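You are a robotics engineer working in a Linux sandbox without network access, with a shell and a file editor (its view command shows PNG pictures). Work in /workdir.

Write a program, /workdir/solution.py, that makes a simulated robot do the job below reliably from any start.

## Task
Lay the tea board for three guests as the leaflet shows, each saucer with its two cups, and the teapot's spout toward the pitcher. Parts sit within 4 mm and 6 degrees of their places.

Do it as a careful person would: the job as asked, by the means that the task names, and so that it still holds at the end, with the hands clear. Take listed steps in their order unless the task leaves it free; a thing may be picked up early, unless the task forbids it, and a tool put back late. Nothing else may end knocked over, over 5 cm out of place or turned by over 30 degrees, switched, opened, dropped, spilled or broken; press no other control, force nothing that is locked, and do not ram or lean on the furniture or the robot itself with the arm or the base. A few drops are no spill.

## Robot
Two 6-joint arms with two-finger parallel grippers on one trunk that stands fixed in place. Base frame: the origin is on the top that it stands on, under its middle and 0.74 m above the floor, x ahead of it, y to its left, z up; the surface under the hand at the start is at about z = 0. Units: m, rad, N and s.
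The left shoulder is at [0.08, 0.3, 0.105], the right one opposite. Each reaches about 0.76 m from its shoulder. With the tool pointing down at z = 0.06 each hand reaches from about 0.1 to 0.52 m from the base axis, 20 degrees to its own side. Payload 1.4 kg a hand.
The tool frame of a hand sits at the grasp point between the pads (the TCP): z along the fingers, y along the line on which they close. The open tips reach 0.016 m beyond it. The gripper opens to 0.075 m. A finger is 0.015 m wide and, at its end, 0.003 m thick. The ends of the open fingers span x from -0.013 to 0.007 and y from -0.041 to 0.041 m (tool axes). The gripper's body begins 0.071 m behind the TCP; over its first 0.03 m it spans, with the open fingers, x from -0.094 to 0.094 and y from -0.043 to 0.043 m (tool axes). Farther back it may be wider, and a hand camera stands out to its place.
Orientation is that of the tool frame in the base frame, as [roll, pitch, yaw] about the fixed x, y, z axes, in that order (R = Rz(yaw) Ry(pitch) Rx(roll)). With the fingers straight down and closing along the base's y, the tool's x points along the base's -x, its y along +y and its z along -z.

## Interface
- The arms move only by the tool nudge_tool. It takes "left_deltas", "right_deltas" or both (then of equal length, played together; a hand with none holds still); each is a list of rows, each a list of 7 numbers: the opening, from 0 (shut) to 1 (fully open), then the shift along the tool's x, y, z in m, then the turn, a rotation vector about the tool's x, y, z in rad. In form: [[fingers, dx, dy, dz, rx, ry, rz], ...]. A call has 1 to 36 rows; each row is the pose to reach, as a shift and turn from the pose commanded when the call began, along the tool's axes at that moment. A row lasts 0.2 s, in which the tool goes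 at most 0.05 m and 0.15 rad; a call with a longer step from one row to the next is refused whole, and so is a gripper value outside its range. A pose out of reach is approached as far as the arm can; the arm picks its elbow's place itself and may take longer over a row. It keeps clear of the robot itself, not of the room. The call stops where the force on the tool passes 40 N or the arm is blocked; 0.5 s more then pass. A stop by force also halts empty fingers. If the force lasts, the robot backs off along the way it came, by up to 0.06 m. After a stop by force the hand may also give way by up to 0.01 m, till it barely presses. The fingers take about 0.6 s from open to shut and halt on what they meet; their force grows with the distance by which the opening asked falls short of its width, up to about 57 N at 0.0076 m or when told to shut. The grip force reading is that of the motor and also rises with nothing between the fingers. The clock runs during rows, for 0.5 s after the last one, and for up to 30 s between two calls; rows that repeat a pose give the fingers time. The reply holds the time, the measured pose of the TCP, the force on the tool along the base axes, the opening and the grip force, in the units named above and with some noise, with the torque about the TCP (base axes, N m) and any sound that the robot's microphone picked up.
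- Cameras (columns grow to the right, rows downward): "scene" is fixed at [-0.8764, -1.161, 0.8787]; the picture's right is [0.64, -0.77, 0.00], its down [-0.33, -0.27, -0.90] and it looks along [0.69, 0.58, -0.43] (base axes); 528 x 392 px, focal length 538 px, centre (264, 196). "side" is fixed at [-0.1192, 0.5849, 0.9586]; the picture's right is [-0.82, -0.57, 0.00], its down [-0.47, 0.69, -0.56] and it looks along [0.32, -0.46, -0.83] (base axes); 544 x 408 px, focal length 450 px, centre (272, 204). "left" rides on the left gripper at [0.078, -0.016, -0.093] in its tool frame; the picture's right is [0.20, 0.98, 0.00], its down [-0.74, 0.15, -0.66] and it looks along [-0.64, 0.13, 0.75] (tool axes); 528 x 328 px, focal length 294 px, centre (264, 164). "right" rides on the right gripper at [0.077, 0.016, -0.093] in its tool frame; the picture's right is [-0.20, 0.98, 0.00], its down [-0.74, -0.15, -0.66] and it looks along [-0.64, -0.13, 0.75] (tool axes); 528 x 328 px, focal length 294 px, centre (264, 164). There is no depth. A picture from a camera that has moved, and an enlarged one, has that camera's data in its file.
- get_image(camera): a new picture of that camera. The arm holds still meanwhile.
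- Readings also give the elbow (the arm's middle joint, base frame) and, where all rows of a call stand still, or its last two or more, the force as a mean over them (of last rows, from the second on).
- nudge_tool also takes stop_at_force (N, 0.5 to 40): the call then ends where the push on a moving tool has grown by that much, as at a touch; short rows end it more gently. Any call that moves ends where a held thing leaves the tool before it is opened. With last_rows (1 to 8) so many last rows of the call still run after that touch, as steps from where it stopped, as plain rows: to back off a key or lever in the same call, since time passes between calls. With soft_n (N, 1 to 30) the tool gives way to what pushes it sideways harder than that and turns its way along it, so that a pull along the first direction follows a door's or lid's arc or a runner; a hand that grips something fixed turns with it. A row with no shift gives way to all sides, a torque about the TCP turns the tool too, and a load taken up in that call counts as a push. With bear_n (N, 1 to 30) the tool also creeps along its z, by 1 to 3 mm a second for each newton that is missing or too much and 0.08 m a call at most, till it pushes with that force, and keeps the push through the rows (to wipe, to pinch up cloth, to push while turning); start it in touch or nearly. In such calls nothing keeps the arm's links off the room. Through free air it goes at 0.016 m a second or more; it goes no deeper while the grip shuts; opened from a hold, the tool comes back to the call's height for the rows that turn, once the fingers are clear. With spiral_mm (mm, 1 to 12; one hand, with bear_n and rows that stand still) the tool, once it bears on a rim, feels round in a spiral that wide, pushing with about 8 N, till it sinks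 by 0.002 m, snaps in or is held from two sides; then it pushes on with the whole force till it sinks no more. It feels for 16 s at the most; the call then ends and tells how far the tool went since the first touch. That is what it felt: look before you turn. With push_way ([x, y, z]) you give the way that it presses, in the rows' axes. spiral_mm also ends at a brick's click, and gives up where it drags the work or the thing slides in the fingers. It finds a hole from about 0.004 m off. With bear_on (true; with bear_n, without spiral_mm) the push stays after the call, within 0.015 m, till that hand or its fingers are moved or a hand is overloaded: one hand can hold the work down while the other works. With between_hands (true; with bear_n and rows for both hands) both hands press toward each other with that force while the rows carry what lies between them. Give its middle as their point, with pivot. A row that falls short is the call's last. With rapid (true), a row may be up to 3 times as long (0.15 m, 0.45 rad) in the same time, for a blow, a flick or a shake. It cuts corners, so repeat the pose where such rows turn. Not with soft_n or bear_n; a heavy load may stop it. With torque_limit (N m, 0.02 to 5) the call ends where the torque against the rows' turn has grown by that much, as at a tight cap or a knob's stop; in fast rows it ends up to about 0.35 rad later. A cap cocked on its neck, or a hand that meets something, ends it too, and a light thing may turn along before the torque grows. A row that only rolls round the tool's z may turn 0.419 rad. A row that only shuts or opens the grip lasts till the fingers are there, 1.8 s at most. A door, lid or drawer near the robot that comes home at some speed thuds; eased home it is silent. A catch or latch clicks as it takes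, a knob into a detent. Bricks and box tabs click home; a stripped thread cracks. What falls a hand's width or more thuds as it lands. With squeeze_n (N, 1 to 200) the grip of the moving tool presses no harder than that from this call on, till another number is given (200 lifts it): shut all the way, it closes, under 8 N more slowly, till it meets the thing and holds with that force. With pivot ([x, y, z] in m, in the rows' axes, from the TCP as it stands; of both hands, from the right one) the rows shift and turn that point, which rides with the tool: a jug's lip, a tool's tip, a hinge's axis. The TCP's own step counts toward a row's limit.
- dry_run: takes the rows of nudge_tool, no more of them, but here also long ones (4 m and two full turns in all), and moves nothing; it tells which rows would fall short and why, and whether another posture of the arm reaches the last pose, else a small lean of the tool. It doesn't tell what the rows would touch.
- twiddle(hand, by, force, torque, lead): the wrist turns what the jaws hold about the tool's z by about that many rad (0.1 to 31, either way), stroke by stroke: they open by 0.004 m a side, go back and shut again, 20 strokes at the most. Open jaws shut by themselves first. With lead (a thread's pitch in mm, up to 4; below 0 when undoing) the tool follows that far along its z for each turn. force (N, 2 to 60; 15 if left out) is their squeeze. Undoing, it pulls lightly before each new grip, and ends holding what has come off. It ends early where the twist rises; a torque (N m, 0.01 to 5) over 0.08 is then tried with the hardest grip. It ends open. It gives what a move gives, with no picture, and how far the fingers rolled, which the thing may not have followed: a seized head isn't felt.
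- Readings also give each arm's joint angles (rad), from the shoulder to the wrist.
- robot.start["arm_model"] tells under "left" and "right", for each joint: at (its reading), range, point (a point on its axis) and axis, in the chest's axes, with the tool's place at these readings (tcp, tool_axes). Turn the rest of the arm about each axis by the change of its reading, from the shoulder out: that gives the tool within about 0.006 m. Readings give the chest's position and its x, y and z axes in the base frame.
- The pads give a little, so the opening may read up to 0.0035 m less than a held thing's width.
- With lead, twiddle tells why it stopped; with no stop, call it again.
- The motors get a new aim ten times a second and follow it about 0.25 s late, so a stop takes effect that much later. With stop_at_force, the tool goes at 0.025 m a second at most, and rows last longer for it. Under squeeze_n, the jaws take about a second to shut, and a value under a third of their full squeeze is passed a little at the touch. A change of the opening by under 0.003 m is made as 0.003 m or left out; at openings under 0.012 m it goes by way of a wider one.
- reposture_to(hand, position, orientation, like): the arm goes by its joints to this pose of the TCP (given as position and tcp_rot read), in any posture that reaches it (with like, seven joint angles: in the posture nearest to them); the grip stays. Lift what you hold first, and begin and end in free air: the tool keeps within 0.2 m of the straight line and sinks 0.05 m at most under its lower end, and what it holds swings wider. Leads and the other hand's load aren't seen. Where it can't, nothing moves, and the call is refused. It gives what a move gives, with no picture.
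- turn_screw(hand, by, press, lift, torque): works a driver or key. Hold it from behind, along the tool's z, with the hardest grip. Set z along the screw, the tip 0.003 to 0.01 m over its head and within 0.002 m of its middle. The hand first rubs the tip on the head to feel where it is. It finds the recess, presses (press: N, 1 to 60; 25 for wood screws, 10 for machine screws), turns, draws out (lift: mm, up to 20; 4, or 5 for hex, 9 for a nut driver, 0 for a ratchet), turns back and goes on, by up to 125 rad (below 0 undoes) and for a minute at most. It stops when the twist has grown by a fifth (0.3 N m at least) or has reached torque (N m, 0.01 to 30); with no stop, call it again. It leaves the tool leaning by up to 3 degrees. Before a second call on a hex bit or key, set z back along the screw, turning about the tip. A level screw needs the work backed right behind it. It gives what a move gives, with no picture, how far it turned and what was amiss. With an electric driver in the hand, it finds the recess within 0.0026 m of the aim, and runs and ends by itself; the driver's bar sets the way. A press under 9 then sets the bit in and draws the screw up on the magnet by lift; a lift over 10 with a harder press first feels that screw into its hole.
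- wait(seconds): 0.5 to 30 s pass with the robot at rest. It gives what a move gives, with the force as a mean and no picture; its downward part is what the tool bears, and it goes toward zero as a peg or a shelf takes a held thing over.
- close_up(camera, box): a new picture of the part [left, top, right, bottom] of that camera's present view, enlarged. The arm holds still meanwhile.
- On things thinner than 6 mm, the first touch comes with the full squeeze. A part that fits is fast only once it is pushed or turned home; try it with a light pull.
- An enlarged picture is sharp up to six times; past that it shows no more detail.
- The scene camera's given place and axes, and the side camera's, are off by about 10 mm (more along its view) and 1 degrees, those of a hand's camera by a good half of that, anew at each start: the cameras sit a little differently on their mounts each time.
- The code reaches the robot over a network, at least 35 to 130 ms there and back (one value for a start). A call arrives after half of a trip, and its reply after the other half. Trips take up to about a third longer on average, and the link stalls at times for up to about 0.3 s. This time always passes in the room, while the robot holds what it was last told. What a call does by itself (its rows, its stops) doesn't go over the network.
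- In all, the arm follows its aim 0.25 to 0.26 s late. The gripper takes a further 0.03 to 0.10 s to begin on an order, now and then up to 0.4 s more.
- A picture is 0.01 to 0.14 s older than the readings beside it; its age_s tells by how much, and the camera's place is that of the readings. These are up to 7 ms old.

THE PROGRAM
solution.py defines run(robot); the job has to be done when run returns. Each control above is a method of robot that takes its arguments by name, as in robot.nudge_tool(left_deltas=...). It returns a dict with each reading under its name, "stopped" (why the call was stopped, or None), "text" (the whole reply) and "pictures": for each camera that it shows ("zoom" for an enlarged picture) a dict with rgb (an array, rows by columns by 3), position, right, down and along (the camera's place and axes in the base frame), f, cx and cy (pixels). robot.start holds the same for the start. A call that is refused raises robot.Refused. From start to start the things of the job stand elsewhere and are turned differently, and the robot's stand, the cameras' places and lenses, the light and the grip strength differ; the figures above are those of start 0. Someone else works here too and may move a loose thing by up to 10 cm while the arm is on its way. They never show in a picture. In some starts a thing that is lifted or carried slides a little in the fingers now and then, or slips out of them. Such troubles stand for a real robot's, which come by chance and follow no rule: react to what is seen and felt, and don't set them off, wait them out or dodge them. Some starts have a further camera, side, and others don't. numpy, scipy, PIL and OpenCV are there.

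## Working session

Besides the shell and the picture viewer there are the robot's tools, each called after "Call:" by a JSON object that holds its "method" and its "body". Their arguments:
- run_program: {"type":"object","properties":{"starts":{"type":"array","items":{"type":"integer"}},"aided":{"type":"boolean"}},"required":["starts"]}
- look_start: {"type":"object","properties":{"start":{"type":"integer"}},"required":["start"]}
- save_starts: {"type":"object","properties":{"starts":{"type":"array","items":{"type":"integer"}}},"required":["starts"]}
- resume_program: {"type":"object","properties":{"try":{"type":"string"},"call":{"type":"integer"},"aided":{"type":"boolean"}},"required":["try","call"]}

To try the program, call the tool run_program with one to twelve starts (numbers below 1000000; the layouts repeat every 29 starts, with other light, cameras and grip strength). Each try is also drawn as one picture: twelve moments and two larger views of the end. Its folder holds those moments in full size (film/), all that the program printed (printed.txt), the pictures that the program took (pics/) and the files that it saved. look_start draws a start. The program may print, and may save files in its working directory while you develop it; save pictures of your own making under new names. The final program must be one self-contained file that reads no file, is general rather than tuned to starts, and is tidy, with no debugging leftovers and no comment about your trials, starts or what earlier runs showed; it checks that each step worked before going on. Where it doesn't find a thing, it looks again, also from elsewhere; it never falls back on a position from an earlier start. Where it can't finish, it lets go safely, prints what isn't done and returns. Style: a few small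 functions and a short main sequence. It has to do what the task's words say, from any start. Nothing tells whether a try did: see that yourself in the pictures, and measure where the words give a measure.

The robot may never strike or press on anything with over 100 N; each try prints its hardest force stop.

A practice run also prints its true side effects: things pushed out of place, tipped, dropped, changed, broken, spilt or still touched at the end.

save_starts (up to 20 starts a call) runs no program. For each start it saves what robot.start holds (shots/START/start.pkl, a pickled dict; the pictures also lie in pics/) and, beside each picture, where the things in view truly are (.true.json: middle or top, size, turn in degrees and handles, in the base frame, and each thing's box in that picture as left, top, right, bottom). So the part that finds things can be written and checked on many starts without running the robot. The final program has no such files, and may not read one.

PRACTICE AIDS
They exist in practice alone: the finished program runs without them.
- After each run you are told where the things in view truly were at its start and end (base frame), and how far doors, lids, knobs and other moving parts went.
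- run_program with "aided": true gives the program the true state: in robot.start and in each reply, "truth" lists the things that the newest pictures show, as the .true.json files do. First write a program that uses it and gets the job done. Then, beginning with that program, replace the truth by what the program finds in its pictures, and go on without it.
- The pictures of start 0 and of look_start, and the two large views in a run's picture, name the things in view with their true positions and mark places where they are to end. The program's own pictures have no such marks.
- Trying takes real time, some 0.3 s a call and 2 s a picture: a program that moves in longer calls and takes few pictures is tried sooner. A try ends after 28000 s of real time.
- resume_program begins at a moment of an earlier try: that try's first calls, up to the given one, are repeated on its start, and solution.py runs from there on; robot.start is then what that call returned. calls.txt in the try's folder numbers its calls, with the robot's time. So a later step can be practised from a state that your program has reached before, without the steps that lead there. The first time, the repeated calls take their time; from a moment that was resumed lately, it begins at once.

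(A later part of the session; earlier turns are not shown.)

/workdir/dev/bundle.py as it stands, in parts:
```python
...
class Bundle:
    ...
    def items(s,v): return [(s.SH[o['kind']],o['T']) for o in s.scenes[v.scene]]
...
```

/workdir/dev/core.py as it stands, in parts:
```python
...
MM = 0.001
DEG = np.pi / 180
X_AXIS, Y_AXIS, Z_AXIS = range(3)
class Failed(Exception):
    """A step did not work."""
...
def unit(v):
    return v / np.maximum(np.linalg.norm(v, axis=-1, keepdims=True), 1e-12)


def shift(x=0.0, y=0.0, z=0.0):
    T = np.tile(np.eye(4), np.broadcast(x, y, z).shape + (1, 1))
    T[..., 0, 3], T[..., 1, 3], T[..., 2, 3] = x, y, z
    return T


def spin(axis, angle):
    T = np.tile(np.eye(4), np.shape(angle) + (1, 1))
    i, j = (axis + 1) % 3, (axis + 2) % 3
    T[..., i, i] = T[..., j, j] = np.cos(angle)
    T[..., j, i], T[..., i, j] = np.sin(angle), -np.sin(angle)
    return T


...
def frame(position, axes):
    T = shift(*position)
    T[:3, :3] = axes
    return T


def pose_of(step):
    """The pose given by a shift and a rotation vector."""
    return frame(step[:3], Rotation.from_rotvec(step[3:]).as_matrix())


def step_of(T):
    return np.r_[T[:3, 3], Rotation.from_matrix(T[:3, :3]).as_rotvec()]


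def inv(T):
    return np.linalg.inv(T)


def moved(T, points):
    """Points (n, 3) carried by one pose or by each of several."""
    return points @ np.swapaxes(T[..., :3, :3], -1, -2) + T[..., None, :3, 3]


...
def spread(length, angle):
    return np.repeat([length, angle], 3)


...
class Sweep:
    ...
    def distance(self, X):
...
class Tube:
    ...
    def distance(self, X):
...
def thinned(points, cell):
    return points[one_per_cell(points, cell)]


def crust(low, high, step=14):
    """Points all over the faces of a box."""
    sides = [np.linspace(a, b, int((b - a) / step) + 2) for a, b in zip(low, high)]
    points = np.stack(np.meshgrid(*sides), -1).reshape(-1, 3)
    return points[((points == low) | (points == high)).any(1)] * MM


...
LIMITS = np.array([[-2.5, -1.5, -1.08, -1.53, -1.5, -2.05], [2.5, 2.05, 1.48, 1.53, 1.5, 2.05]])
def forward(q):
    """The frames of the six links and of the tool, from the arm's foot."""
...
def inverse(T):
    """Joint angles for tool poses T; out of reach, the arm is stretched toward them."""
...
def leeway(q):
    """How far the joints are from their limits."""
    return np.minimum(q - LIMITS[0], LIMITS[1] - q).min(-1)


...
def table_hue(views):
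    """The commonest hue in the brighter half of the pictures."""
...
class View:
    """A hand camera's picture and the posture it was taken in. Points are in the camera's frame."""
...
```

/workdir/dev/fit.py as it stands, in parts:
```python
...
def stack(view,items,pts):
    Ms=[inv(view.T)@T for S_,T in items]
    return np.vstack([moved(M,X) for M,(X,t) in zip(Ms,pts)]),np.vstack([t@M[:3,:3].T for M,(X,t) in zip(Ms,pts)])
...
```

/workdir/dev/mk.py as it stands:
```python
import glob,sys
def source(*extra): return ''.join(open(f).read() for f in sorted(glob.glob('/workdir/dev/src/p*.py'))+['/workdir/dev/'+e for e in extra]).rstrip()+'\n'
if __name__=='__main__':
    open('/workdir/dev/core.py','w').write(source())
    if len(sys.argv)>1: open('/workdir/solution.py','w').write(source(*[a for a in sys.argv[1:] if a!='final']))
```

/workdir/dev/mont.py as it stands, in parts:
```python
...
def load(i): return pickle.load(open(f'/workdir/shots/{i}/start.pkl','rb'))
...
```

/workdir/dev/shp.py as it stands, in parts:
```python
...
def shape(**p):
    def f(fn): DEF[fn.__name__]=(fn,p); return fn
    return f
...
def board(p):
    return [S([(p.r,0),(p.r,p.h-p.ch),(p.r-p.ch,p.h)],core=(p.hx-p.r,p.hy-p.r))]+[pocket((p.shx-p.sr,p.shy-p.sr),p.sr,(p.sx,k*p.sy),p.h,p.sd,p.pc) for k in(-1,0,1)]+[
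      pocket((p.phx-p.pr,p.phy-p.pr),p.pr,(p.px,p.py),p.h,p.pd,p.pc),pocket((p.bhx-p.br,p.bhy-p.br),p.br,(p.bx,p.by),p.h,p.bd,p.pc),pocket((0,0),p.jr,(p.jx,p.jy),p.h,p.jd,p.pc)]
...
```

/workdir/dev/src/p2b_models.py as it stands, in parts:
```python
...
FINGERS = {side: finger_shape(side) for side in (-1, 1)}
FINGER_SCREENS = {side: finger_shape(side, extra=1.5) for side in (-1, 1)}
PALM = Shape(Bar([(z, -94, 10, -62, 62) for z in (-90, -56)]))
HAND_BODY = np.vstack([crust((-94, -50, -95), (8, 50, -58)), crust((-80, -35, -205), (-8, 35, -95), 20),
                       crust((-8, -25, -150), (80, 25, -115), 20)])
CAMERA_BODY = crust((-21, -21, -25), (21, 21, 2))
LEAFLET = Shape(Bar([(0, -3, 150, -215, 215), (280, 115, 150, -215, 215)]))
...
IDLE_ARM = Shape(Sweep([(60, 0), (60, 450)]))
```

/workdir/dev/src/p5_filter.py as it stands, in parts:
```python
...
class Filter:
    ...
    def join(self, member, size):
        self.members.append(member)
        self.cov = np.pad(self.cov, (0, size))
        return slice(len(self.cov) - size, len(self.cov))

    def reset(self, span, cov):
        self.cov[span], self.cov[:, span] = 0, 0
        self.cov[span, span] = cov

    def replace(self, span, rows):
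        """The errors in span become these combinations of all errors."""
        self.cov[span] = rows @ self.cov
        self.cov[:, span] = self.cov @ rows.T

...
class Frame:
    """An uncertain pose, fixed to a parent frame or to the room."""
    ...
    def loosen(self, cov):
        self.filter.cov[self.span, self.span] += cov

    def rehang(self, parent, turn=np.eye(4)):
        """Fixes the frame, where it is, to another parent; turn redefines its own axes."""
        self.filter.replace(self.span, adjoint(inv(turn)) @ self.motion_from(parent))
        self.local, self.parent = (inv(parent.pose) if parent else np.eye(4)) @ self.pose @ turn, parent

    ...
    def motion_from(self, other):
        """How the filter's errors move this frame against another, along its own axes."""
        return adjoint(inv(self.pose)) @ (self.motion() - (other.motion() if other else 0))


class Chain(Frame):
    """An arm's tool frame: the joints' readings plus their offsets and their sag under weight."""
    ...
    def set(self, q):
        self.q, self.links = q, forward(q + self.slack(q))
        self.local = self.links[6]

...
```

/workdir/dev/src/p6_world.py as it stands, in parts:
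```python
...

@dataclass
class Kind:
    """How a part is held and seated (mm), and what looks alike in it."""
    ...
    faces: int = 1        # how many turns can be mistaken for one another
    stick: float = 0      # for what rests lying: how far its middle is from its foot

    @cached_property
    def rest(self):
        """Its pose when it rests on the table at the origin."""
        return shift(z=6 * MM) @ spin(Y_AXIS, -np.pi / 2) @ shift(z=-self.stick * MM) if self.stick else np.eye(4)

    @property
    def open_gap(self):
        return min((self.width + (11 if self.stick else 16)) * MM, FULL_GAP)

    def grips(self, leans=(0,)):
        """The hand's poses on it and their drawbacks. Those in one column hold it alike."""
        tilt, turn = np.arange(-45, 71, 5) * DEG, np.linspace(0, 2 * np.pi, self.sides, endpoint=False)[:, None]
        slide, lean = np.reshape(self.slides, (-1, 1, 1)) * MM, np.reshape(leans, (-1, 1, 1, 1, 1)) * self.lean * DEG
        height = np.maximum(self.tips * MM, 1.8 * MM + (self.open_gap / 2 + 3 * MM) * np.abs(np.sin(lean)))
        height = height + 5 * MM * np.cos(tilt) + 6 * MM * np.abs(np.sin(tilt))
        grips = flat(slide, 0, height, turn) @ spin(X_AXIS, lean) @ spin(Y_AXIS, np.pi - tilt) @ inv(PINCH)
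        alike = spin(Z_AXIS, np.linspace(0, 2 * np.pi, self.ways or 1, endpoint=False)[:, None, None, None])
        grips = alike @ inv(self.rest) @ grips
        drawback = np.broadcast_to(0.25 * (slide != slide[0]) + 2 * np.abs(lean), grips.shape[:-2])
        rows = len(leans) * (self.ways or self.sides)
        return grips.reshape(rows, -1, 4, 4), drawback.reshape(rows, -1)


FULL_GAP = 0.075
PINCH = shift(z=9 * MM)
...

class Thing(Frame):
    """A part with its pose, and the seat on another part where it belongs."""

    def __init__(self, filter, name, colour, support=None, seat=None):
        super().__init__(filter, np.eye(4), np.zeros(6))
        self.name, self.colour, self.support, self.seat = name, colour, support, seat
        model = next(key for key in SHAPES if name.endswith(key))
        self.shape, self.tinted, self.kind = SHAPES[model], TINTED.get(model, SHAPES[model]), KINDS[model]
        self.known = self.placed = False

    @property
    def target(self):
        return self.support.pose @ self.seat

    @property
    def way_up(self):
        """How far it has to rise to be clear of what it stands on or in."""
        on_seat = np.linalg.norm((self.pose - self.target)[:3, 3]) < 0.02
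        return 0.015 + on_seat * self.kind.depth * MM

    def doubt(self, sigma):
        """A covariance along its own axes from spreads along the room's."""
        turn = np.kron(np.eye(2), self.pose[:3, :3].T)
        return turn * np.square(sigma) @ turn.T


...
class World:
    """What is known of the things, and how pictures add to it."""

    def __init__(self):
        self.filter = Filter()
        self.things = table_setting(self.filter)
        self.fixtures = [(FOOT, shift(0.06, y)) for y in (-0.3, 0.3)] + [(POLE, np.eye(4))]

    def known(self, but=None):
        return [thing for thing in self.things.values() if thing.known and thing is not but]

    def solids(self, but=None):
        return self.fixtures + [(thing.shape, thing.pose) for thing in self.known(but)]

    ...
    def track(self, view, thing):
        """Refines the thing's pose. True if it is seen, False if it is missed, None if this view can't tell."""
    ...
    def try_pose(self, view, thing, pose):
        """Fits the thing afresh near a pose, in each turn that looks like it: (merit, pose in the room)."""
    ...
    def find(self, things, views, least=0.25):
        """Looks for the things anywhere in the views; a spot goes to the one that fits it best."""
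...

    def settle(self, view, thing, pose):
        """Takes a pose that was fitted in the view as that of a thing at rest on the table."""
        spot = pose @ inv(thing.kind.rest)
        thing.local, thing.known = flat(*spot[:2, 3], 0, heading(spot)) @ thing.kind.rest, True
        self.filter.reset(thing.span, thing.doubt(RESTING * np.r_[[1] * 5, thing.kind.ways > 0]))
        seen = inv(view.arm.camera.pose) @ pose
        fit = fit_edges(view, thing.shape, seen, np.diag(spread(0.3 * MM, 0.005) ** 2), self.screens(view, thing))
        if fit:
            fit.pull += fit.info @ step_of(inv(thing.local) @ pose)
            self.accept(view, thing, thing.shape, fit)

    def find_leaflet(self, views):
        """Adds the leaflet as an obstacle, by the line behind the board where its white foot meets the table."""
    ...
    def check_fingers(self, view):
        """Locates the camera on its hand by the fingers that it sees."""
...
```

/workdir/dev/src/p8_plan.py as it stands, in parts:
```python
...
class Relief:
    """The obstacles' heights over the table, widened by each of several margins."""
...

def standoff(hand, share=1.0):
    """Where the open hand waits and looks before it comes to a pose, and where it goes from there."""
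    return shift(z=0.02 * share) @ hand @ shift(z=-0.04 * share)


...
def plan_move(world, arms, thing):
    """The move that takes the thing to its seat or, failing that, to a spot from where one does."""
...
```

```bash
cd /workdir/dev; cat > src/p7_arm.py <<'E'
# ---------------------------------------------------------------- the arms

ROW = np.array([0.04, 0.13])
SQUEEZE = 20


def length(step):
    """A step's length in rows at full speed."""
    return np.max(np.linalg.norm(step.reshape(2, 3), axis=1) / ROW)


def eased(rows):
    """The shares of a way that is gone in about so many rows, with half steps at both ends."""
    count = int(np.ceil(rows))
    return np.r_[(np.arange(count) + 0.5) / count, 1] if rows > 0.15 else np.ones(1)


class Arm:
    """One arm: what is known of its errors, and how it moves."""

    def __init__(self, robot, filter, side):
        self.robot, self.side, self.sign = robot, side, 1 if side == "left" else -1
        self.base = shift(0.06, 0.3 * self.sign)
        self.foot = Frame(filter, self.base, spread(7 * MM, 0.5 * DEG))
        self.chain = Chain(filter, self.foot)
        self.hand = Frame(filter, np.eye(4), spread(0.4 * MM, 0.12 * DEG), self.chain)
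        self.read(robot.start)
        picture = robot.start["pictures"][side]
        axes = Rotation.from_matrix(np.transpose([picture["right"], picture["down"], picture["along"]]))
        mount = inv(self.reading) @ frame(picture["position"], axes.as_matrix())
        self.camera = Frame(filter, mount, spread(4 * MM, 0.5 * DEG), self.hand)
        self.fingers = {side: Frame(filter, np.eye(4), spread(0.3 * MM, 0.003), self.hand) for side in FINGERS}
        self.opening, self.load, self.table_hue = 0.0, None, None

    def read(self, reply):
        axes = Rotation.from_euler("xyz", reply[self.side + "_tcp_rot"]).as_matrix()
        self.reading = frame(reply[self.side + "_position"], axes)
        self.q = inverse(inv(self.base) @ self.reading)
        self.gap = reply[self.side + "_finger_gap"]
        self.assume(self.q)

    def assume(self, q):
        """Moves the model to a posture. The hand's unexplained error fades with the distance."""
        if q is not self.chain.q:
            keep, hand = 0.9 * np.exp(-np.linalg.norm(q - self.chain.q) / 0.6), self.hand
            hand.filter.replace(hand.span, keep * np.eye(len(hand.filter.cov))[hand.span])
            hand.filter.cov[hand.span, hand.span] += (1 - keep ** 2) * np.diag(hand.sigma ** 2)
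            hand.local = pose_of(keep * step_of(hand.local))
            self.chain.set(q)

    @property
    def pose(self):
        self.assume(self.q)
        return self.hand.pose

    def joints(self, hands):
        """The readings at which the hand truly has these poses."""
        q = inverse(inv(self.foot.pose) @ hands @ inv(self.hand.local))
        return q - self.chain.slack(q - self.chain.slack(q))

    def links(self, q):
        """Where the links and the hand truly are at these readings."""
        return self.foot.pose @ forward(q + self.chain.slack(q))

    def body(self, gap):
        """Points all over the hand, in its frame."""
        fingers = [cloud + [0, side * gap / 2, 0] for side, cloud in FINGER_BODIES.items()]
        return np.vstack([*fingers, HAND_BODY, moved(self.camera.local, CAMERA_BODY)])

    def cloud(self, q, body):
        """Points all over the forearm and the hand's body in the room, at these readings."""
        links = self.links(q)
        return np.concatenate([moved(links[..., 2, :, :], FOREARM_BODY), moved(links[..., 6, :, :], body)], -2)

    def look(self):
        return View(self, self.robot.get_image(camera=self.side)["pictures"][self.side])

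    def play(self, steps, **options):
        """Plays steps from where the hand is."""
        rows = [[self.opening, *step] for step in steps]
        reply = self.robot.nudge_tool(**{self.side + "_deltas": rows}, **options)
        self.read(reply)
        note("play", self, steps, options, reply)
        if self.load and self.gap < (self.load.kind.width - 8) * MM:
            raise Failed("it slipped out of the fingers")
        return reply["stopped"]

    def follow(self, *postures):
        """Goes from posture to posture by the joints."""
        poses = []
        for start, end in zip((self.q, *postures), postures):
            way = self.base @ forward(np.linspace(start, end, 400))[:, 6]
            rows = np.cumsum([length(step_of(step)) for step in inv(way[:-1]) @ way[1:]])
            poses += list(way[1:][np.searchsorted(rows, rows[-1] * eased(rows[-1]))])
        for k in range(0, len(poses), 20):
            if self.play([step_of(inv(self.reading) @ pose) for pose in poses[k:k + 20]]):
                raise Failed("the arm was stopped on its way")

    def glide(self, hand, pace=0.5, **options):
        """Goes straight to a pose. True if nothing stopped it."""
        step = step_of(inv(self.pose) @ hand)
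        return not self.play(eased(length(step) / pace)[:, None] * step, **options)

    def creep(self, hand, point, tolerance):
        """Corrects the pose until a point of the hand is within the tolerance of where it should be."""
        for _ in range(5):
            miss = step_of(inv(hand @ point) @ self.pose @ point)
            if np.linalg.norm(miss / spread(tolerance, 12 * tolerance)) < 1:
                break
            self.glide(hand)

    def grip(self, gap):
        self.opening = min(gap / FULL_GAP, 1.0)
        self.play(np.zeros((2, 6)), squeeze_n=SQUEEZE)


E
python - <<'E'
s=open('/workdir/dev/src/p2b_models.py').read()
s=s.replace('''PALM = Shape''','''FINGER_BODIES = {side: np.vstack([thinned(shape.lumps[0], 3 * MM), shape.skin]) for side, shape in FINGERS.items()}
PALM = Shape''')
s=s.replace('''CAMERA_BODY =''','''FOREARM_BODY = crust((-30, -35, 20), (280, 35, 95), 35)
CAMERA_BODY =''')
open('/workdir/dev/src/p2b_models.py','w').write(s)

s=open('/workdir/dev/src/p5_filter.py').read()
a=s.index('    def rehang'); b=s.index('    @property\n    def pose')
s=s[:a]+'''    def rehang(self, parent):
        """Fixes the frame, where it is, to another parent."""
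        self.filter.replace(self.span, self.motion_from(parent))
        self.local, self.parent = (inv(parent.pose) if parent else np.eye(4)) @ self.pose, parent

'''+s[b:]
open('/workdir/dev/src/p5_filter.py','w').write(s)

s=open('/workdir/dev/src/p8_plan.py').read()
a=s.index('def standoff'); b=s.index('@dataclass\nclass Move')
s=s[:a]+'''def is_clear(arm, postures, body, relief, margin):
    """Whether a way by the joints keeps a margin from everything, and stays high; less so near its ends."""
    q = np.vstack([np.linspace(a, b, int(np.abs(b - a).max() / 0.04) + 2) for a, b in zip(postures, postures[1:])])
    cloud, hands = arm.cloud(q, body), arm.links(q)[:, 6, :3, 3]
    away = np.stack([hands - hands[0], hands - hands[-1]])
    margins = np.minimum(0.3 * np.linalg.norm(away, axis=-1).min(0), margin)
    floor = np.minimum(2 * np.linalg.norm(away[..., :2], axis=-1).min(0), 0.065 + margin)
    return ((relief.room(cloud, margins[:, None, None]) >= margins - 2 * MM) & (cloud[..., 2].min(1) > floor)).all()


def plan_route(world, arm, goal):
    """Postures that lead the arm and its load over everything to the goal posture."""
    other = (IDLE_ARM, shift(0.06, -0.3 * arm.sign))
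    relief, body = Relief(world.solids(but=arm.load) + [other]), arm.body(max(arm.gap, arm.opening * FULL_GAP))
    if arm.load:
        body = np.vstack([body, moved(arm.load.local, arm.load.shape.skin)])
    ends = arm.links(np.array([arm.q, goal]))[:, 6]
    inward = arm.base[:2, 3] - ends[:, :2, 3]
    inward -= unit(inward) * np.minimum(np.linalg.norm(inward, axis=1, keepdims=True), 0.3)
    routes = [[goal]]
    for height in np.arange(0.1, 0.33, 0.04):
        up = np.maximum(height - ends[:, 2, 3], 0)
        over, near = (np.clip(arm.joints(shift(*(k * inward).T, up) @ ends), LIMITS[0] + 0.03, LIMITS[1] - 0.03)
                      for k in (0, 1))
        routes += [[over[0], over[1], goal], [over[0], near[0], near[1], over[1], goal]]
    for margin in (0.02, 0.01):
        for route in routes:
            if is_clear(arm, [arm.q, *route], body, relief, margin):
                note("route", arm, route, margin)
                return route
    raise Failed("there is no clear way")


def lookouts(world, arms, point, distance=0.3):
    """Postures that have a point in the middle of a camera's picture, from different sides: (arm, posture)."""
    relief, options = Relief(world.solids()), []
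    turns, tilts = np.arange(0, 360, 20)[:, None] * DEG, np.arange(-20, 51, 10) * DEG
    for arm in arms:
        aims = shift(*point) @ spin(Z_AXIS, turns) @ spin(Y_AXIS, np.pi - tilts)
        postures = arm.joints(aims @ shift(*-(arm.camera.local @ shift(z=distance))[:3, 3]))
        for i, j in np.argwhere(leeway(postures) > 0.05):
            if relief.room(arm.cloud(postures[i, j], arm.body(FULL_GAP)), 0.03) > 0.019:
                options.append((tilts[j] + 0.02 / leeway(postures[i, j]), turns[i, 0], arm, postures[i, j]))
    chosen = []
    for _, turn, arm, posture in sorted(options, key=lambda option: option[0]):
        if all(np.cos(turn - other) < 0.7 for other, *_ in chosen):
            chosen.append((turn, arm, posture))
    return [option[1:] for option in chosen]


def standoff(hand, share=1.0):
    """Where the open hand waits and looks before it comes to a pose, and where it goes from there."""
    return shift(z=0.02 * share) @ hand @ shift(z=-0.04 * share)


def effort(arm, hands, kind, lift, relief, most=2000):
    """How awkward each of the hand's poses is, with its ways in and out; infinite where it can't be had."""
    ways = np.stack([hands, standoff(hands, 0.4), standoff(hands), shift(z=lift) @ hands]).reshape(4, -1, 4, 4)
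    near = np.flatnonzero(leeway(arm.joints(ways[0])) > 0.005)
    postures = arm.joints(ways[:, near])
    slack = leeway(postures).min(0)
    strain = 0.02 / np.maximum(slack, 1e-9) + 0.4 * np.arccos(-ways[0, near, 2, 2].clip(-1, 1)) ** 2
    cost, body = np.full(ways.shape[1], np.inf), arm.body(kind.open_gap)
    for k in np.argsort(strain)[:min(most, np.sum(slack > 0.005))]:
        room = relief.room(arm.cloud(postures[:3, k], body), 1.2 * MM).min()
        cost[near[k]] = strain[k] + 2.5 * MM / room if room else np.inf
    return cost.reshape(hands.shape[:-2])


'''+s[b:]
s=s.rstrip()+'\n\n\n'
open('/workdir/dev/src/p8_plan.py','w').write(s)
E
cat > src/p9_job.py <<'E'
# ---------------------------------------------------------------- the job

SCAN = ([[(turn + 22) * DEG, 0, 0, 1.4, -0.7, -1.57] for turn in (85, 46, 7, -32, -70)]
        + [[(turn - 22) * DEG, 0, 0, 1.4, 0.7, 1.57] for turn in (-45, -9, 27, 63, 99)])
PARK = SCAN[-1]


def mirrored(arm, posture):
    return np.array(posture) * [arm.sign, 1, 1, 1, arm.sign, arm.sign]


class Job:
    def __init__(self, robot):
        self.robot, self.world = robot, World()
        self.arms = [Arm(robot, self.world.filter, side) for side in ("left", "right")]
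        self.board, *self.parts = self.world.things.values()
        self.busy = None

    def survey(self):
        """Sweeps both cameras over the table and finds the board, the leaflet and the parts."""
        world, views = self.world, []
        for arm in self.arms:
            world.check_fingers(View(arm, self.robot.start["pictures"][arm.side]))
            for posture in SCAN:
                arm.follow(mirrored(arm, posture))
                views.append(arm.look())
            arm.table_hue = table_hue(views[-len(SCAN):])
        world.find([self.board], views)
        if not self.board.known:
            raise Failed("the board is not to be seen")
        world.find_leaflet(views)
        for least in (0.55, 0.25):
            world.find([part for part in self.parts if not part.known], views, least)

    def travel(self, arm, posture):
        """Takes an arm to a posture, with the other one out of its way."""
        if self.busy not in (None, arm):
            self.park()
        self.busy = arm
        arm.follow(*plan_route(self.world, arm, posture))

    def park(self):
        if self.busy:
            self.travel(self.busy, mirrored(self.busy, PARK))
        self.busy = None

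    def look(self, arm, but=None):
        """Takes a picture and refines what is near: (view, whether each thing was seen)."""
        view, eye = arm.look(), arm.pose[:3, 3]
        ranges = {thing: np.linalg.norm(thing.pose[:3, 3] - eye) - thing.shape.radius for thing in self.world.known(but)}
        near = [thing for thing in sorted(ranges, key=ranges.get) if ranges[thing] < 0.2][:7]
        return view, {thing: self.world.track(view, thing) for thing in near}

    def search(self, thing):
        """Looks for a thing round where it last was, then all over the table."""
        views = []
        if thing.seen_at is not None:
            for arm, posture in lookouts(self.world, self.arms, thing.seen_at * [1, 1, 0])[:3]:
                self.travel(arm, posture)
                views.append(self.look(arm)[0])
                self.world.find([thing], views, 0.45)
                if thing.known:
                    return
        for arm in self.arms:
            for posture in SCAN:
                self.travel(arm, mirrored(arm, posture))
                views.append(arm.look())
        self.world.find([thing], views)
        if not thing.known:
            raise Failed("it is not to be seen")

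    def take(self, thing, move):
        """Picks a thing up, after a close look at it."""
        arm, kind = move.arm, thing.kind
        arm.opening = kind.open_gap / FULL_GAP
        self.travel(arm, arm.joints(standoff(thing.pose @ move.pick)))
        if not self.world.recognise(self.look(arm, but=thing)[0], thing):
            raise Failed("it is not where it was")
        if effort(arm, thing.pose @ move.pick, kind, thing.way_up, Relief(self.world.solids())) == np.inf:
            raise Failed("it has to be taken in another way")
        if length(step_of(inv(arm.pose) @ standoff(thing.pose @ move.pick))) > 0.5:
            raise Failed("it has moved")
        arm.glide(standoff(thing.pose @ move.pick, 0.4))
        if self.look(arm)[1].get(thing) is False or not arm.glide(thing.pose @ move.pick, stop_at_force=15):
            arm.glide(standoff(thing.pose @ move.pick))
            raise Failed("the fingers can't get at it")
        arm.creep(thing.pose @ move.pick, PINCH, 2 * MM)
        lift = thing.way_up
        note("grasp", arm, thing, move)
        arm.grip(0)
        if abs(arm.gap - (kind.width - 1) * MM) > 5 * MM:
            arm.grip(kind.open_gap)
            arm.glide(standoff(arm.pose))
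            raise Failed("the fingers missed it")
        arm.load, thing.placed = thing, False
        thing.hold(arm.hand, move.grip)
        arm.glide(shift(z=lift) @ arm.pose)

    def put(self, arm, thing, spot=None):
        """Sets the held thing down on its seat, or else at a spot on the table."""
        kind = thing.kind
        rim, drop = (kind.depth * MM, kind.drop * MM) if spot is None else (0, 0)

        def hand(height):
            return shift(z=height) @ (thing.target if spot is None else spot) @ inv(thing.local)

        self.travel(arm, arm.joints(hand(rim + 0.015)))
        for height in (0.007, 0.003):
            thing.loosen(SLIDING * height / 0.007)
            self.look(arm)
            arm.glide(hand(rim + height))
        self.look(arm)
        arm.creep(hand(rim + 0.003), thing.local, 0.9 * MM)
        note("lower", arm, thing, hand(0))
        for height in sorted({max(rim - 0.005, drop), drop}, reverse=True):
            arm.glide(hand(height - 1 * MM), 0.2)
            note("lowered", arm, thing, hand(0))
            if (arm.pose - hand(height))[2, 3] > 2 * MM:
                down = -arm.pose[2, :3]
                arm.play(np.zeros((1, 6)), bear_n=3, spiral_mm=3, push_way=list(down))
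                note("felt", arm, thing, hand(0))
        self.look(arm)
        note("release", arm, thing, hand(0))
        self.let_go(arm, thing.support if spot is None else None, drop)

    def let_go(self, arm, support, drop):
        """Opens the fingers, draws the hand back and looks at what it has set down."""
        thing, arm.load = arm.load, None
        arm.assume(arm.q)
        thing.rehang(support)
        thing.local = thing.local @ shift(z=-drop)
        thing.loosen(SETTLING)
        arm.grip(thing.kind.open_gap)
        arm.glide(standoff(arm.pose))
        seen = self.look(arm)[1].get(thing)
        thing.placed = bool(seen and support and thing.is_seated)
        note("placed", arm, thing, seen)

    def lay(self, thing):
        """Brings a thing to its seat, trying again where a step fails."""
        for _ in range(8):
            try:
                if not thing.known:
                    self.search(thing)
                move = plan_move(self.world, self.arms, thing)
                self.take(thing, move)
                self.put(move.arm, thing, move.spot)
                if thing.placed:
                    return
            except Failed as trouble:
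                note("trouble", thing, trouble)
                self.recover()
        raise Failed(f"the {thing.name} is not in its place")

    def recover(self):
        arm = self.busy
        if arm and arm.load:
            thing, arm.load = arm.load, None
            thing.lose()
            arm.grip(thing.kind.open_gap)
            arm.glide(standoff(arm.pose))


def run(robot):
    job = Job(robot)
    try:
        job.survey()
        for part in job.parts:
            job.lay(part)
    except Failed as trouble:
        print("Not done:", trouble)
    job.park()
E
python - <<'E'
s=open('/workdir/dev/src/p6_world.py').read()
s=s.replace('''        self.known = self.placed = False
''','''        self.known, self.placed, self.seen_at = False, False, None
''')
s=s.replace('''    def doubt(self, sigma):''','''    @property
    def is_seated(self):
        miss = step_of(inv(self.target) @ self.pose)
        miss[5] *= self.kind.ways > 0
        return (np.abs(miss) < SEATED).all()

    def hold(self, hand, grip):
        """Fixes it to a hand that has just gripped it."""
        self.parent, self.local = hand, inv(grip)
        self.filter.reset(self.span, 0)
        self.loosen(GRIPPED)

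    def lose(self):
        self.seen_at, self.known, self.placed = moved(self.pose, self.shape.middle[None])[0], False, False

    def doubt(self, sigma):''')
s=s.replace('''class Thing(Frame):''','''GRIPPED = np.diag(spread(1.5 * MM, 1.5 * DEG) ** 2)
SLIDING = np.diag(spread(0.5 * MM, 0.5 * DEG) ** 2)
SETTLING = np.diag(spread(1.2 * MM, 1.2 * DEG) ** 2)
SEATED = np.array([2.8 * MM, 2.8 * MM, 2 * MM, 2.5 * DEG, 2.5 * DEG, 3.5 * DEG])


class Thing(Frame):''')
s=s.replace('''    def settle(self, view, thing, pose):''','''    def recognise(self, view, thing):
        """Makes sure of a thing's place and turn from close by, and follows it if it was moved."""
        if thing.parent is None:
            merit, pose = self.try_pose(view, thing, thing.pose)
            if merit > 0.5:
                self.settle(view, thing, pose)
        if not self.track(view, thing):
            thing.lose()
            self.find([thing], [view], 0.45)
        return thing.known

    def settle(self, view, thing, pose):''')
open('/workdir/dev/src/p6_world.py','w').write(s)
E
cat > hooks.py <<'E'


# ---------------------------------------------------------------- development hooks
import pickle, time, traceback
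np.set_printoptions(precision=1, suppress=True, linewidth=200)
cv2.setNumThreads(1)
DEV = dict(calls=0, t=0.0, log=None, tracks=[])


def say(*a):
    if DEV["tracks"]: print("      see", *DEV["tracks"]); DEV["tracks"].clear()
    print(f"[{DEV['calls']} {DEV['t']:.0f}s]", *a, flush=True)


def mmdeg(T): return step_of(T) / spread(MM, DEG)
def short(n): return "".join(w[0] for w in n.split()) if " " in n else n
def tilt_of(G): return round(np.arctan2(-G[2, 0], -G[2, 2]) / DEG)


def note(tag, *a):
    if tag == "track":
        v, t, f = a; ok = not (f.hits < 0.5 or f.fill < 0.12 or f.surprise > 40)
        DEV["tracks"].append(f"{'' if ok else '!'}{short(t.name)}:{f.count}/{f.hits:.2f}/{f.fill:.1f}/{f.surprise:.0f}")
    elif tag == "play":
        arm, steps, options, r = a
        if r["stopped"] or "spiral_mm" in options or "reach" in r["text"]: say("STOP", r["stopped"], "|", [l for l in r["text"].split("\n") if not l.startswith(("left_", "right_", "time", "chest"))])
    elif tag == "plan":
        t, here, there, m = a
        say("PLAN", t.name, f"{m.cost:.1f}", m.arm.side, "tilt", tilt_of(t.pose @ m.pick), tilt_of((t.target if m.spot is None else m.spot) @ m.grip), "at", t.pose[:3, 3] * 1e3, "" if m.spot is None else ("spot", m.spot[:2, 3] * 1e3))
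    elif tag == "route":
        if a[2] < 0.02: say("route tight", len(a[1]))
    elif tag == "grasp":
        arm, t, m = a; say("grasp", mmdeg(inv(t.pose @ m.pick) @ arm.pose))
    elif tag in ("lower", "lowered", "felt", "release"):
        arm, t, h = a; say(tag, mmdeg(inv(h @ t.local) @ arm.pose @ t.local), "F", np.array(DEV["last"][arm.side + "_ft_force"]), f"gap {arm.gap * 1e3:.1f}")
    elif tag == "placed":
        arm, t, seen = a; say("PLACED" if t.placed else "PUT", t.name, seen, mmdeg(inv(t.target) @ t.pose))
    elif tag == "trouble": say("TROUBLE", a[0].name, a[1])
    elif tag == "find" and DEV["calls"] > 70: say("find", a[1].name, f"{a[2]:.2f}", a[3], a[4], a[5][:3, 3] * 1e3)


class Recorder:
    def __init__(self, robot):
        self.robot, self.start, self.Refused = robot, robot.start, robot.Refused
        self.file = open("rec.pkl", "wb"); self.dump("start", {}, robot.start)
    def dump(self, name, kw, r):
        light = dict(r, pictures={c: {k: v for k, v in p.items() if k != "rgb"} for c, p in r.get("pictures", {}).items()})
        pickle.dump((name, kw, light), self.file); self.file.flush()
    def __getattr__(self, name):
        def call(**kw):
            if DEV["tracks"]: say("")
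            r = getattr(self.robot, name)(**kw); DEV["calls"] += 1; DEV["t"] = r.get("time", DEV["t"])
            if name != "get_image": DEV["last"] = r
            self.dump(name, kw, r); return r
        return call


plain_run = run
def run(robot):
    t0 = time.time()
    try: plain_run(Recorder(robot))
    except Exception: traceback.print_exc(); print(traceback.format_exc())
    say("END real", round(time.time() - t0), "cpu", round(time.process_time()))
E
python mk.py hooks.py; python -c "import sys; sys.path.insert(0,'/workdir'); import solution"; export OMP_NUM_THREADS=1 OPENBLAS_NUM_THREADS=1; python s9.py 0 1
```

```text
0 7 s pitcher>r2.3/45,45 block:r1.8/45,45 scoop>l3.5/-5,-5 scoop:l1.9/-20,70 brush>r3.2/0,0
1 7 s scoop>r3.4/-5,-5 white saucer>r2.0/5,5
```

Call:
{"method": "run_program", "body": {"starts": [1,2], "aided": true}}

```text
start 1: the program ran to its end; ended at 549 s after 368 calls; force stops 0; side effects: none; picture: runs/018_start1/film.png
truly, at the start (base frame, m): drip pan middle [0.219, -0.392, 0.015], turned 138.0 degrees; bamboo grate middle [0.353, -0.359, 0.009], turned -86.0 degrees; clay teapot middle [0.458, -0.374, 0.031], turned -83.0 degrees; teapot infuser middle [0.333, -0.596, 0.024], turned -152.0 degrees; clay lid middle [0.518, -0.562, 0.016], turned -24.0 degrees; sharing pitcher middle [0.341, -0.498, 0.033], turned -101.0 degrees; copper strainer middle [0.598, -0.469, 0.01], turned -58.0 degrees; tool block middle [0.249, -0.499, 0.025], turned 107.0 degrees; bamboo scoop middle [0.521, -0.011, 0.006], turned 4.0 degrees; pot brush middle [0.517, -0.195, 0.006], turned -178.0 degrees; green oblong saucer middle [0.195, -0.047, 0.008], turned -10.0 degrees; green tasting cup middle [0.199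, 0.12, 0.015], turned 102.0 degrees; green aroma cup middle [0.494, 0.291, 0.025], turned -70.0 degrees; white oblong saucer middle [0.105, 0.109, 0.008], turned 60.0 degrees; white tasting cup middle [0.377, 0.189, 0.015], turned 27.0 degrees; white aroma cup middle [0.674, 0.226, 0.025], turned -50.0 degrees
truly, at the end (base frame, m): drip pan middle [0.418, -0.075, 0.023], turned -90.0 degrees; bamboo grate middle [0.418, -0.075, 0.041], turned 90.0 degrees; clay teapot middle [0.418, -0.077, 0.076], turned -89.0 degrees; teapot infuser middle [0.418, -0.075, 0.092], turned -64.0 degrees; clay lid middle [0.417, -0.074, 0.125], turned 5.0 degrees; sharing pitcher middle [0.416, -0.218, 0.053], turned -86.0 degrees; copper strainer middle [0.416, -0.218, 0.089], turned -27.0 degrees; tool block middle [0.416, 0.04, 0.039], turned 90.0 degrees; bamboo scoop middle [0.514, -0.014, 0.01], turned -77.0 degrees; pot brush middle [0.517, -0.195, 0.006], turned -178.0 degrees; green oblong saucer middle [0.195, -0.047, 0.008], turned -10.0 degrees; green tasting cup middle [0.199, 0.12, 0.015], turned 102.0 degrees; green aroma cup middle [0.494, 0.291, 0.025], turned -70.0 degrees; white oblong saucer middle [0.105, 0.109, 0.008], turned 60.0 degrees; white tasting cup middle [0.377, 0.189, 0.015], turned 27.0 degrees; white aroma cup middle [0.674, 0.226, 0.025], turned -50.0 degrees
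 File "solution.py", line 1489, in run
    job.lay(part)
    ~~~~~~~^^^^^^
  File "solution.py", line 1464, in lay
    self.search(thing)
    ~~~~~~~~~~~^^^^^^^
  File "solution.py", line 1386, in search
    self.travel(arm, mirrored(arm, posture))
    ~~~~~~~~~~~^^^^^^^^^^^^^^^^^^^^^^^^^^^^^
  File "solution.py", line 1360, in travel
    arm.follow(*plan_route(self.world, arm, posture))
    ~~~~~~~~~~^^^^^^^^^^^^^^^^^^^^^^^^^^^^^^^^^^^^^^^
  File "solution.py", line 1142, in follow
    if self.play([step_of(inv(self.reading) @ pose) for pose in poses[k:k + 20]]):
       ~~~~~~~~~^^^^^^^^^^^^^^^^^^^^^^^^^^^^^^^^^^^^^^^^^^^^^^^^^^^^^^^^^^^^^^^^^
  File "solution.py", line 1127, in play
    reply = self.robot.nudge_tool(**{self.side + "_deltas": rows}, **options)
  File "solution.py", line 1544, in call
    r = getattr(self.robot, name)(**kw); DEV["calls"] += 1; DEV["t"] = r.get("time", DEV["t"])
           ~~~~~~~~~~~~^^
Refused: row 1 steps farther than a row can; nothing moved
Traceback (most recent call last):
  File "solution.py", line 1553, in run
    try: plain_run(Recorder(robot))
         ~~~~~~~~~^^^^^^^^^^^^^^^^^
  File "solution.py", line 1489, in run
    job.lay(part)
    ~~~~~~~^^^^^^
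  File "solution.py", line 1464, in lay
    self.search(thing)
    ~~~~~~~~~~~^^^^^^^
  File "solution.py", line 1386, in search
    self.travel(arm, mirrored(arm, posture))
    ~~~~~~~~~~~^^^^^^^^^^^^^^^^^^^^^^^^^^^^^
  File "solution.py", line 1360, in travel
    arm.follow(*plan_route(self.world, arm, posture))
    ~~~~~~~~~~^^^^^^^^^^^^^^^^^^^^^^^^^^^^^^^^^^^^^^^
  File "solution.py", line 1142, in follow
    if self.play([step_of(inv(self.reading) @ pose) for pose in poses[k:k + 20]]):
       ~~~~~~~~~^^^^^^^^^^^^^^^^^^^^^^^^^^^^^^^^^^^^^^^^^^^^^^^^^^^^^^^^^^^^^^^^^
  File "solution.py", line 1127, in play
    reply = self.robot.nudge_tool(**{self.side + "_deltas": rows}, **options)
  File "solution.py", line 1544, in call
    r = getattr(self.robot, name)(**kw); DEV["calls"] += 1; DEV["t"] = r.get("time", DEV["t"])
Refused: row 1 steps farther than a row can; nothing moved

[367 549s] END real 755 cpu 66

start 2: the program ran to its end; ended at 779 s after 438 calls; force stops 0; side effects: none; picture: runs/018_start2/film.png
truly, at the start (base frame, m): drip pan middle [0.144, -0.135, 0.015], turned -8.0 degrees; bamboo grate middle [0.369, -0.164, 0.009], turned -94.0 degrees; clay teapot middle [0.463, -0.182, 0.031], turned -82.0 degrees; teapot infuser middle [0.669, -0.2, 0.024], turned -128.0 degrees; clay lid middle [0.23, -0.399, 0.016], turned -66.0 degrees; sharing pitcher middle [0.553, -0.124, 0.033], turned -79.0 degrees; copper strainer middle [0.411, -0.334, 0.01], turned -142.0 degrees; tool block middle [0.268, -0.226, 0.025], turned -41.0 degrees; bamboo scoop middle [0.542, 0.17, 0.006], turned -2.0 degrees; pot brush middle [0.542, 0.017, 0.006], turned 170.0 degrees; green oblong saucer middle [0.176, 0.178, 0.008], turned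 112.0 degrees; green tasting cup middle [0.457, 0.386, 0.015], turned -27.0 degrees; green aroma cup middle [0.38, 0.399, 0.025], turned 38.0 degrees; white oblong saucer middle [0.117, 0.425, 0.008], turned 7.0 degrees; white tasting cup middle [0.322, 0.487, 0.015], turned 143.0 degrees; white aroma cup middle [0.279, 0.392, 0.025], turned -84.0 degrees
truly, at the end (base frame, m): drip pan middle [0.416, 0.125, 0.023], turned -90.0 degrees; bamboo grate middle [0.416, 0.125, 0.041], turned -90.0 degrees; clay teapot middle [0.417, 0.122, 0.076], turned -82.0 degrees; teapot infuser middle [0.669, -0.2, 0.024], turned -128.0 degrees; clay lid middle [0.23, -0.399, 0.016], turned -66.0 degrees; sharing pitcher middle [0.553, -0.124, 0.033], turned -79.0 degrees; copper strainer middle [0.411, -0.334, 0.01], turned -142.0 degrees; tool block middle [0.268, -0.226, 0.025], turned -41.0 degrees; bamboo scoop middle [0.542, 0.17, 0.006], turned -2.0 degrees; pot brush middle [0.542, 0.017, 0.006], turned 170.0 degrees; green oblong saucer middle [0.176, 0.178, 0.008], turned 112.0 degrees; green tasting cup middle [0.457, 0.386, 0.015], turned -27.0 degrees; green aroma cup middle [0.38, 0.399, 0.025], turned 38.0 degrees; white oblong saucer middle [0.117, 0.425, 0.008], turned 7.0 degrees; white tasting cup middle [0.322, 0.487, 0.015], turned 143.0 degrees; white aroma cup middle [0.279, 0.392, 0.025], turned -84.0 degrees
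74/0.66/0.2/4 !pan:68/0.71/0.0/7 scoop:25/0.93/0.9/1 brush:125/0.97/0.9/3
[228 430s] 
      see board:1036/0.90/0.9/3 grate:331/0.68/0.4/8 pan:54/0.87/0.1/2 scoop:59/0.55/0.2/1
[230 435s] find teapot 0.19 False False [474.   84.9  -0.1]
[275 504s] find teapot 0.04 False False [474.   84.9  -0.1]
[275 504s] find teapot -0.11 False False [177.5 956.9  -0.4]
[275 504s] find teapot -0.24 False False [301.1 962.3   0.5]
[275 504s] TROUBLE teapot it is not to be seen
      see board:555/0.83/0.6/15 grate:413/0.74/0.2/10 !pan:92/0.83/0.0/12 scoop:172/0.92/1.0/9 brush:122/0.98/0.9/2
[279 513s] 
      see board:545/0.84/0.6/9 grate:386/0.70/0.2/4 !pan:72/0.78/0.0/12 scoop:27/0.64/0.6/0 brush:127/0.98/0.9/5
[282 521s] 
      see board:1041/0.90/0.9/1 grate:343/0.68/0.4/7 pan:56/0.91/0.1/2 scoop:61/0.66/0.3/0
[284 526s] find teapot 0.15 False False [475.8  92.9   0.5]
[329 595s] find teapot 0.04 False False [475.8  92.9   0.5]
[329 595s] find teapot -0.16 False False [300.5 965.9  -0.3]
[329 595s] find teapot -0.19 False False [179.6 957.2   1.1]
[329 595s] TROUBLE teapot it is not to be seen
      see board:552/0.84/0.6/21 grate:402/0.77/0.2/10 !pan:97/0.84/0.0/10 scoop:173/0.92/1.0/5 brush:127/0.98/0.9/1
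[333 605s] 
      see board:533/0.85/0.6/11 grate:386/0.68/0.2/4 !pan:70/0.75/0.0/10 scoop:28/0.65/0.8/0 brush:127/0.97/0.9/5
[336 613s] 
      see board:1043/0.89/0.9/3 grate:343/0.64/0.4/4 pan:56/0.91/0.1/0 scoop:57/0.58/0.2/0
[338 617s] find teapot 0.30 False False [475.6  85.4  -0.3]
[383 686s] find teapot 0.11 False False [475.6  85.4  -0.3]
[383 686s] find teapot -0.02 False False [188.1 912.4  -0.3]
[383 686s] find teapot -0.19 False False [302.  968.7  -1.6]
[383 686s] TROUBLE teapot it is not to be seen
      see board:539/0.83/0.6/17 grate:399/0.74/0.2/4 !pan:94/0.79/0.0/8 scoop:179/0.91/1.0/7 brush:122/0.97/0.9/1
[387 695s] 
      see board:548/0.83/0.6/9 grate:388/0.66/0.2/3 !pan:75/0.67/0.0/3 scoop:26/0.83/0.7/1 brush:126/0.95/0.9/4
[390 703s] 
      see board:1031/0.89/0.9/3 grate:339/0.66/0.4/6 pan:59/0.87/0.1/1 scoop:63/0.63/0.3/0
[392 708s] find teapot 0.07 False False [482.8  92.2  -1. ]
[437 776s] find teapot -0.01 False False [482.8  92.2  -1. ]
[437 776s] find teapot -0.17 False False [177.  956.5   0.1]
[437 776s] find teapot -0.18 False False [300.9 964.2  -2.8]
[437 776s] find teapot -0.51 False False [  78.4 -516.    -0. ]
[437 776s] TROUBLE teapot it is not to be seen
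Not done: the teapot is not in its place
[438 778s] END real 813 cpu 80
```

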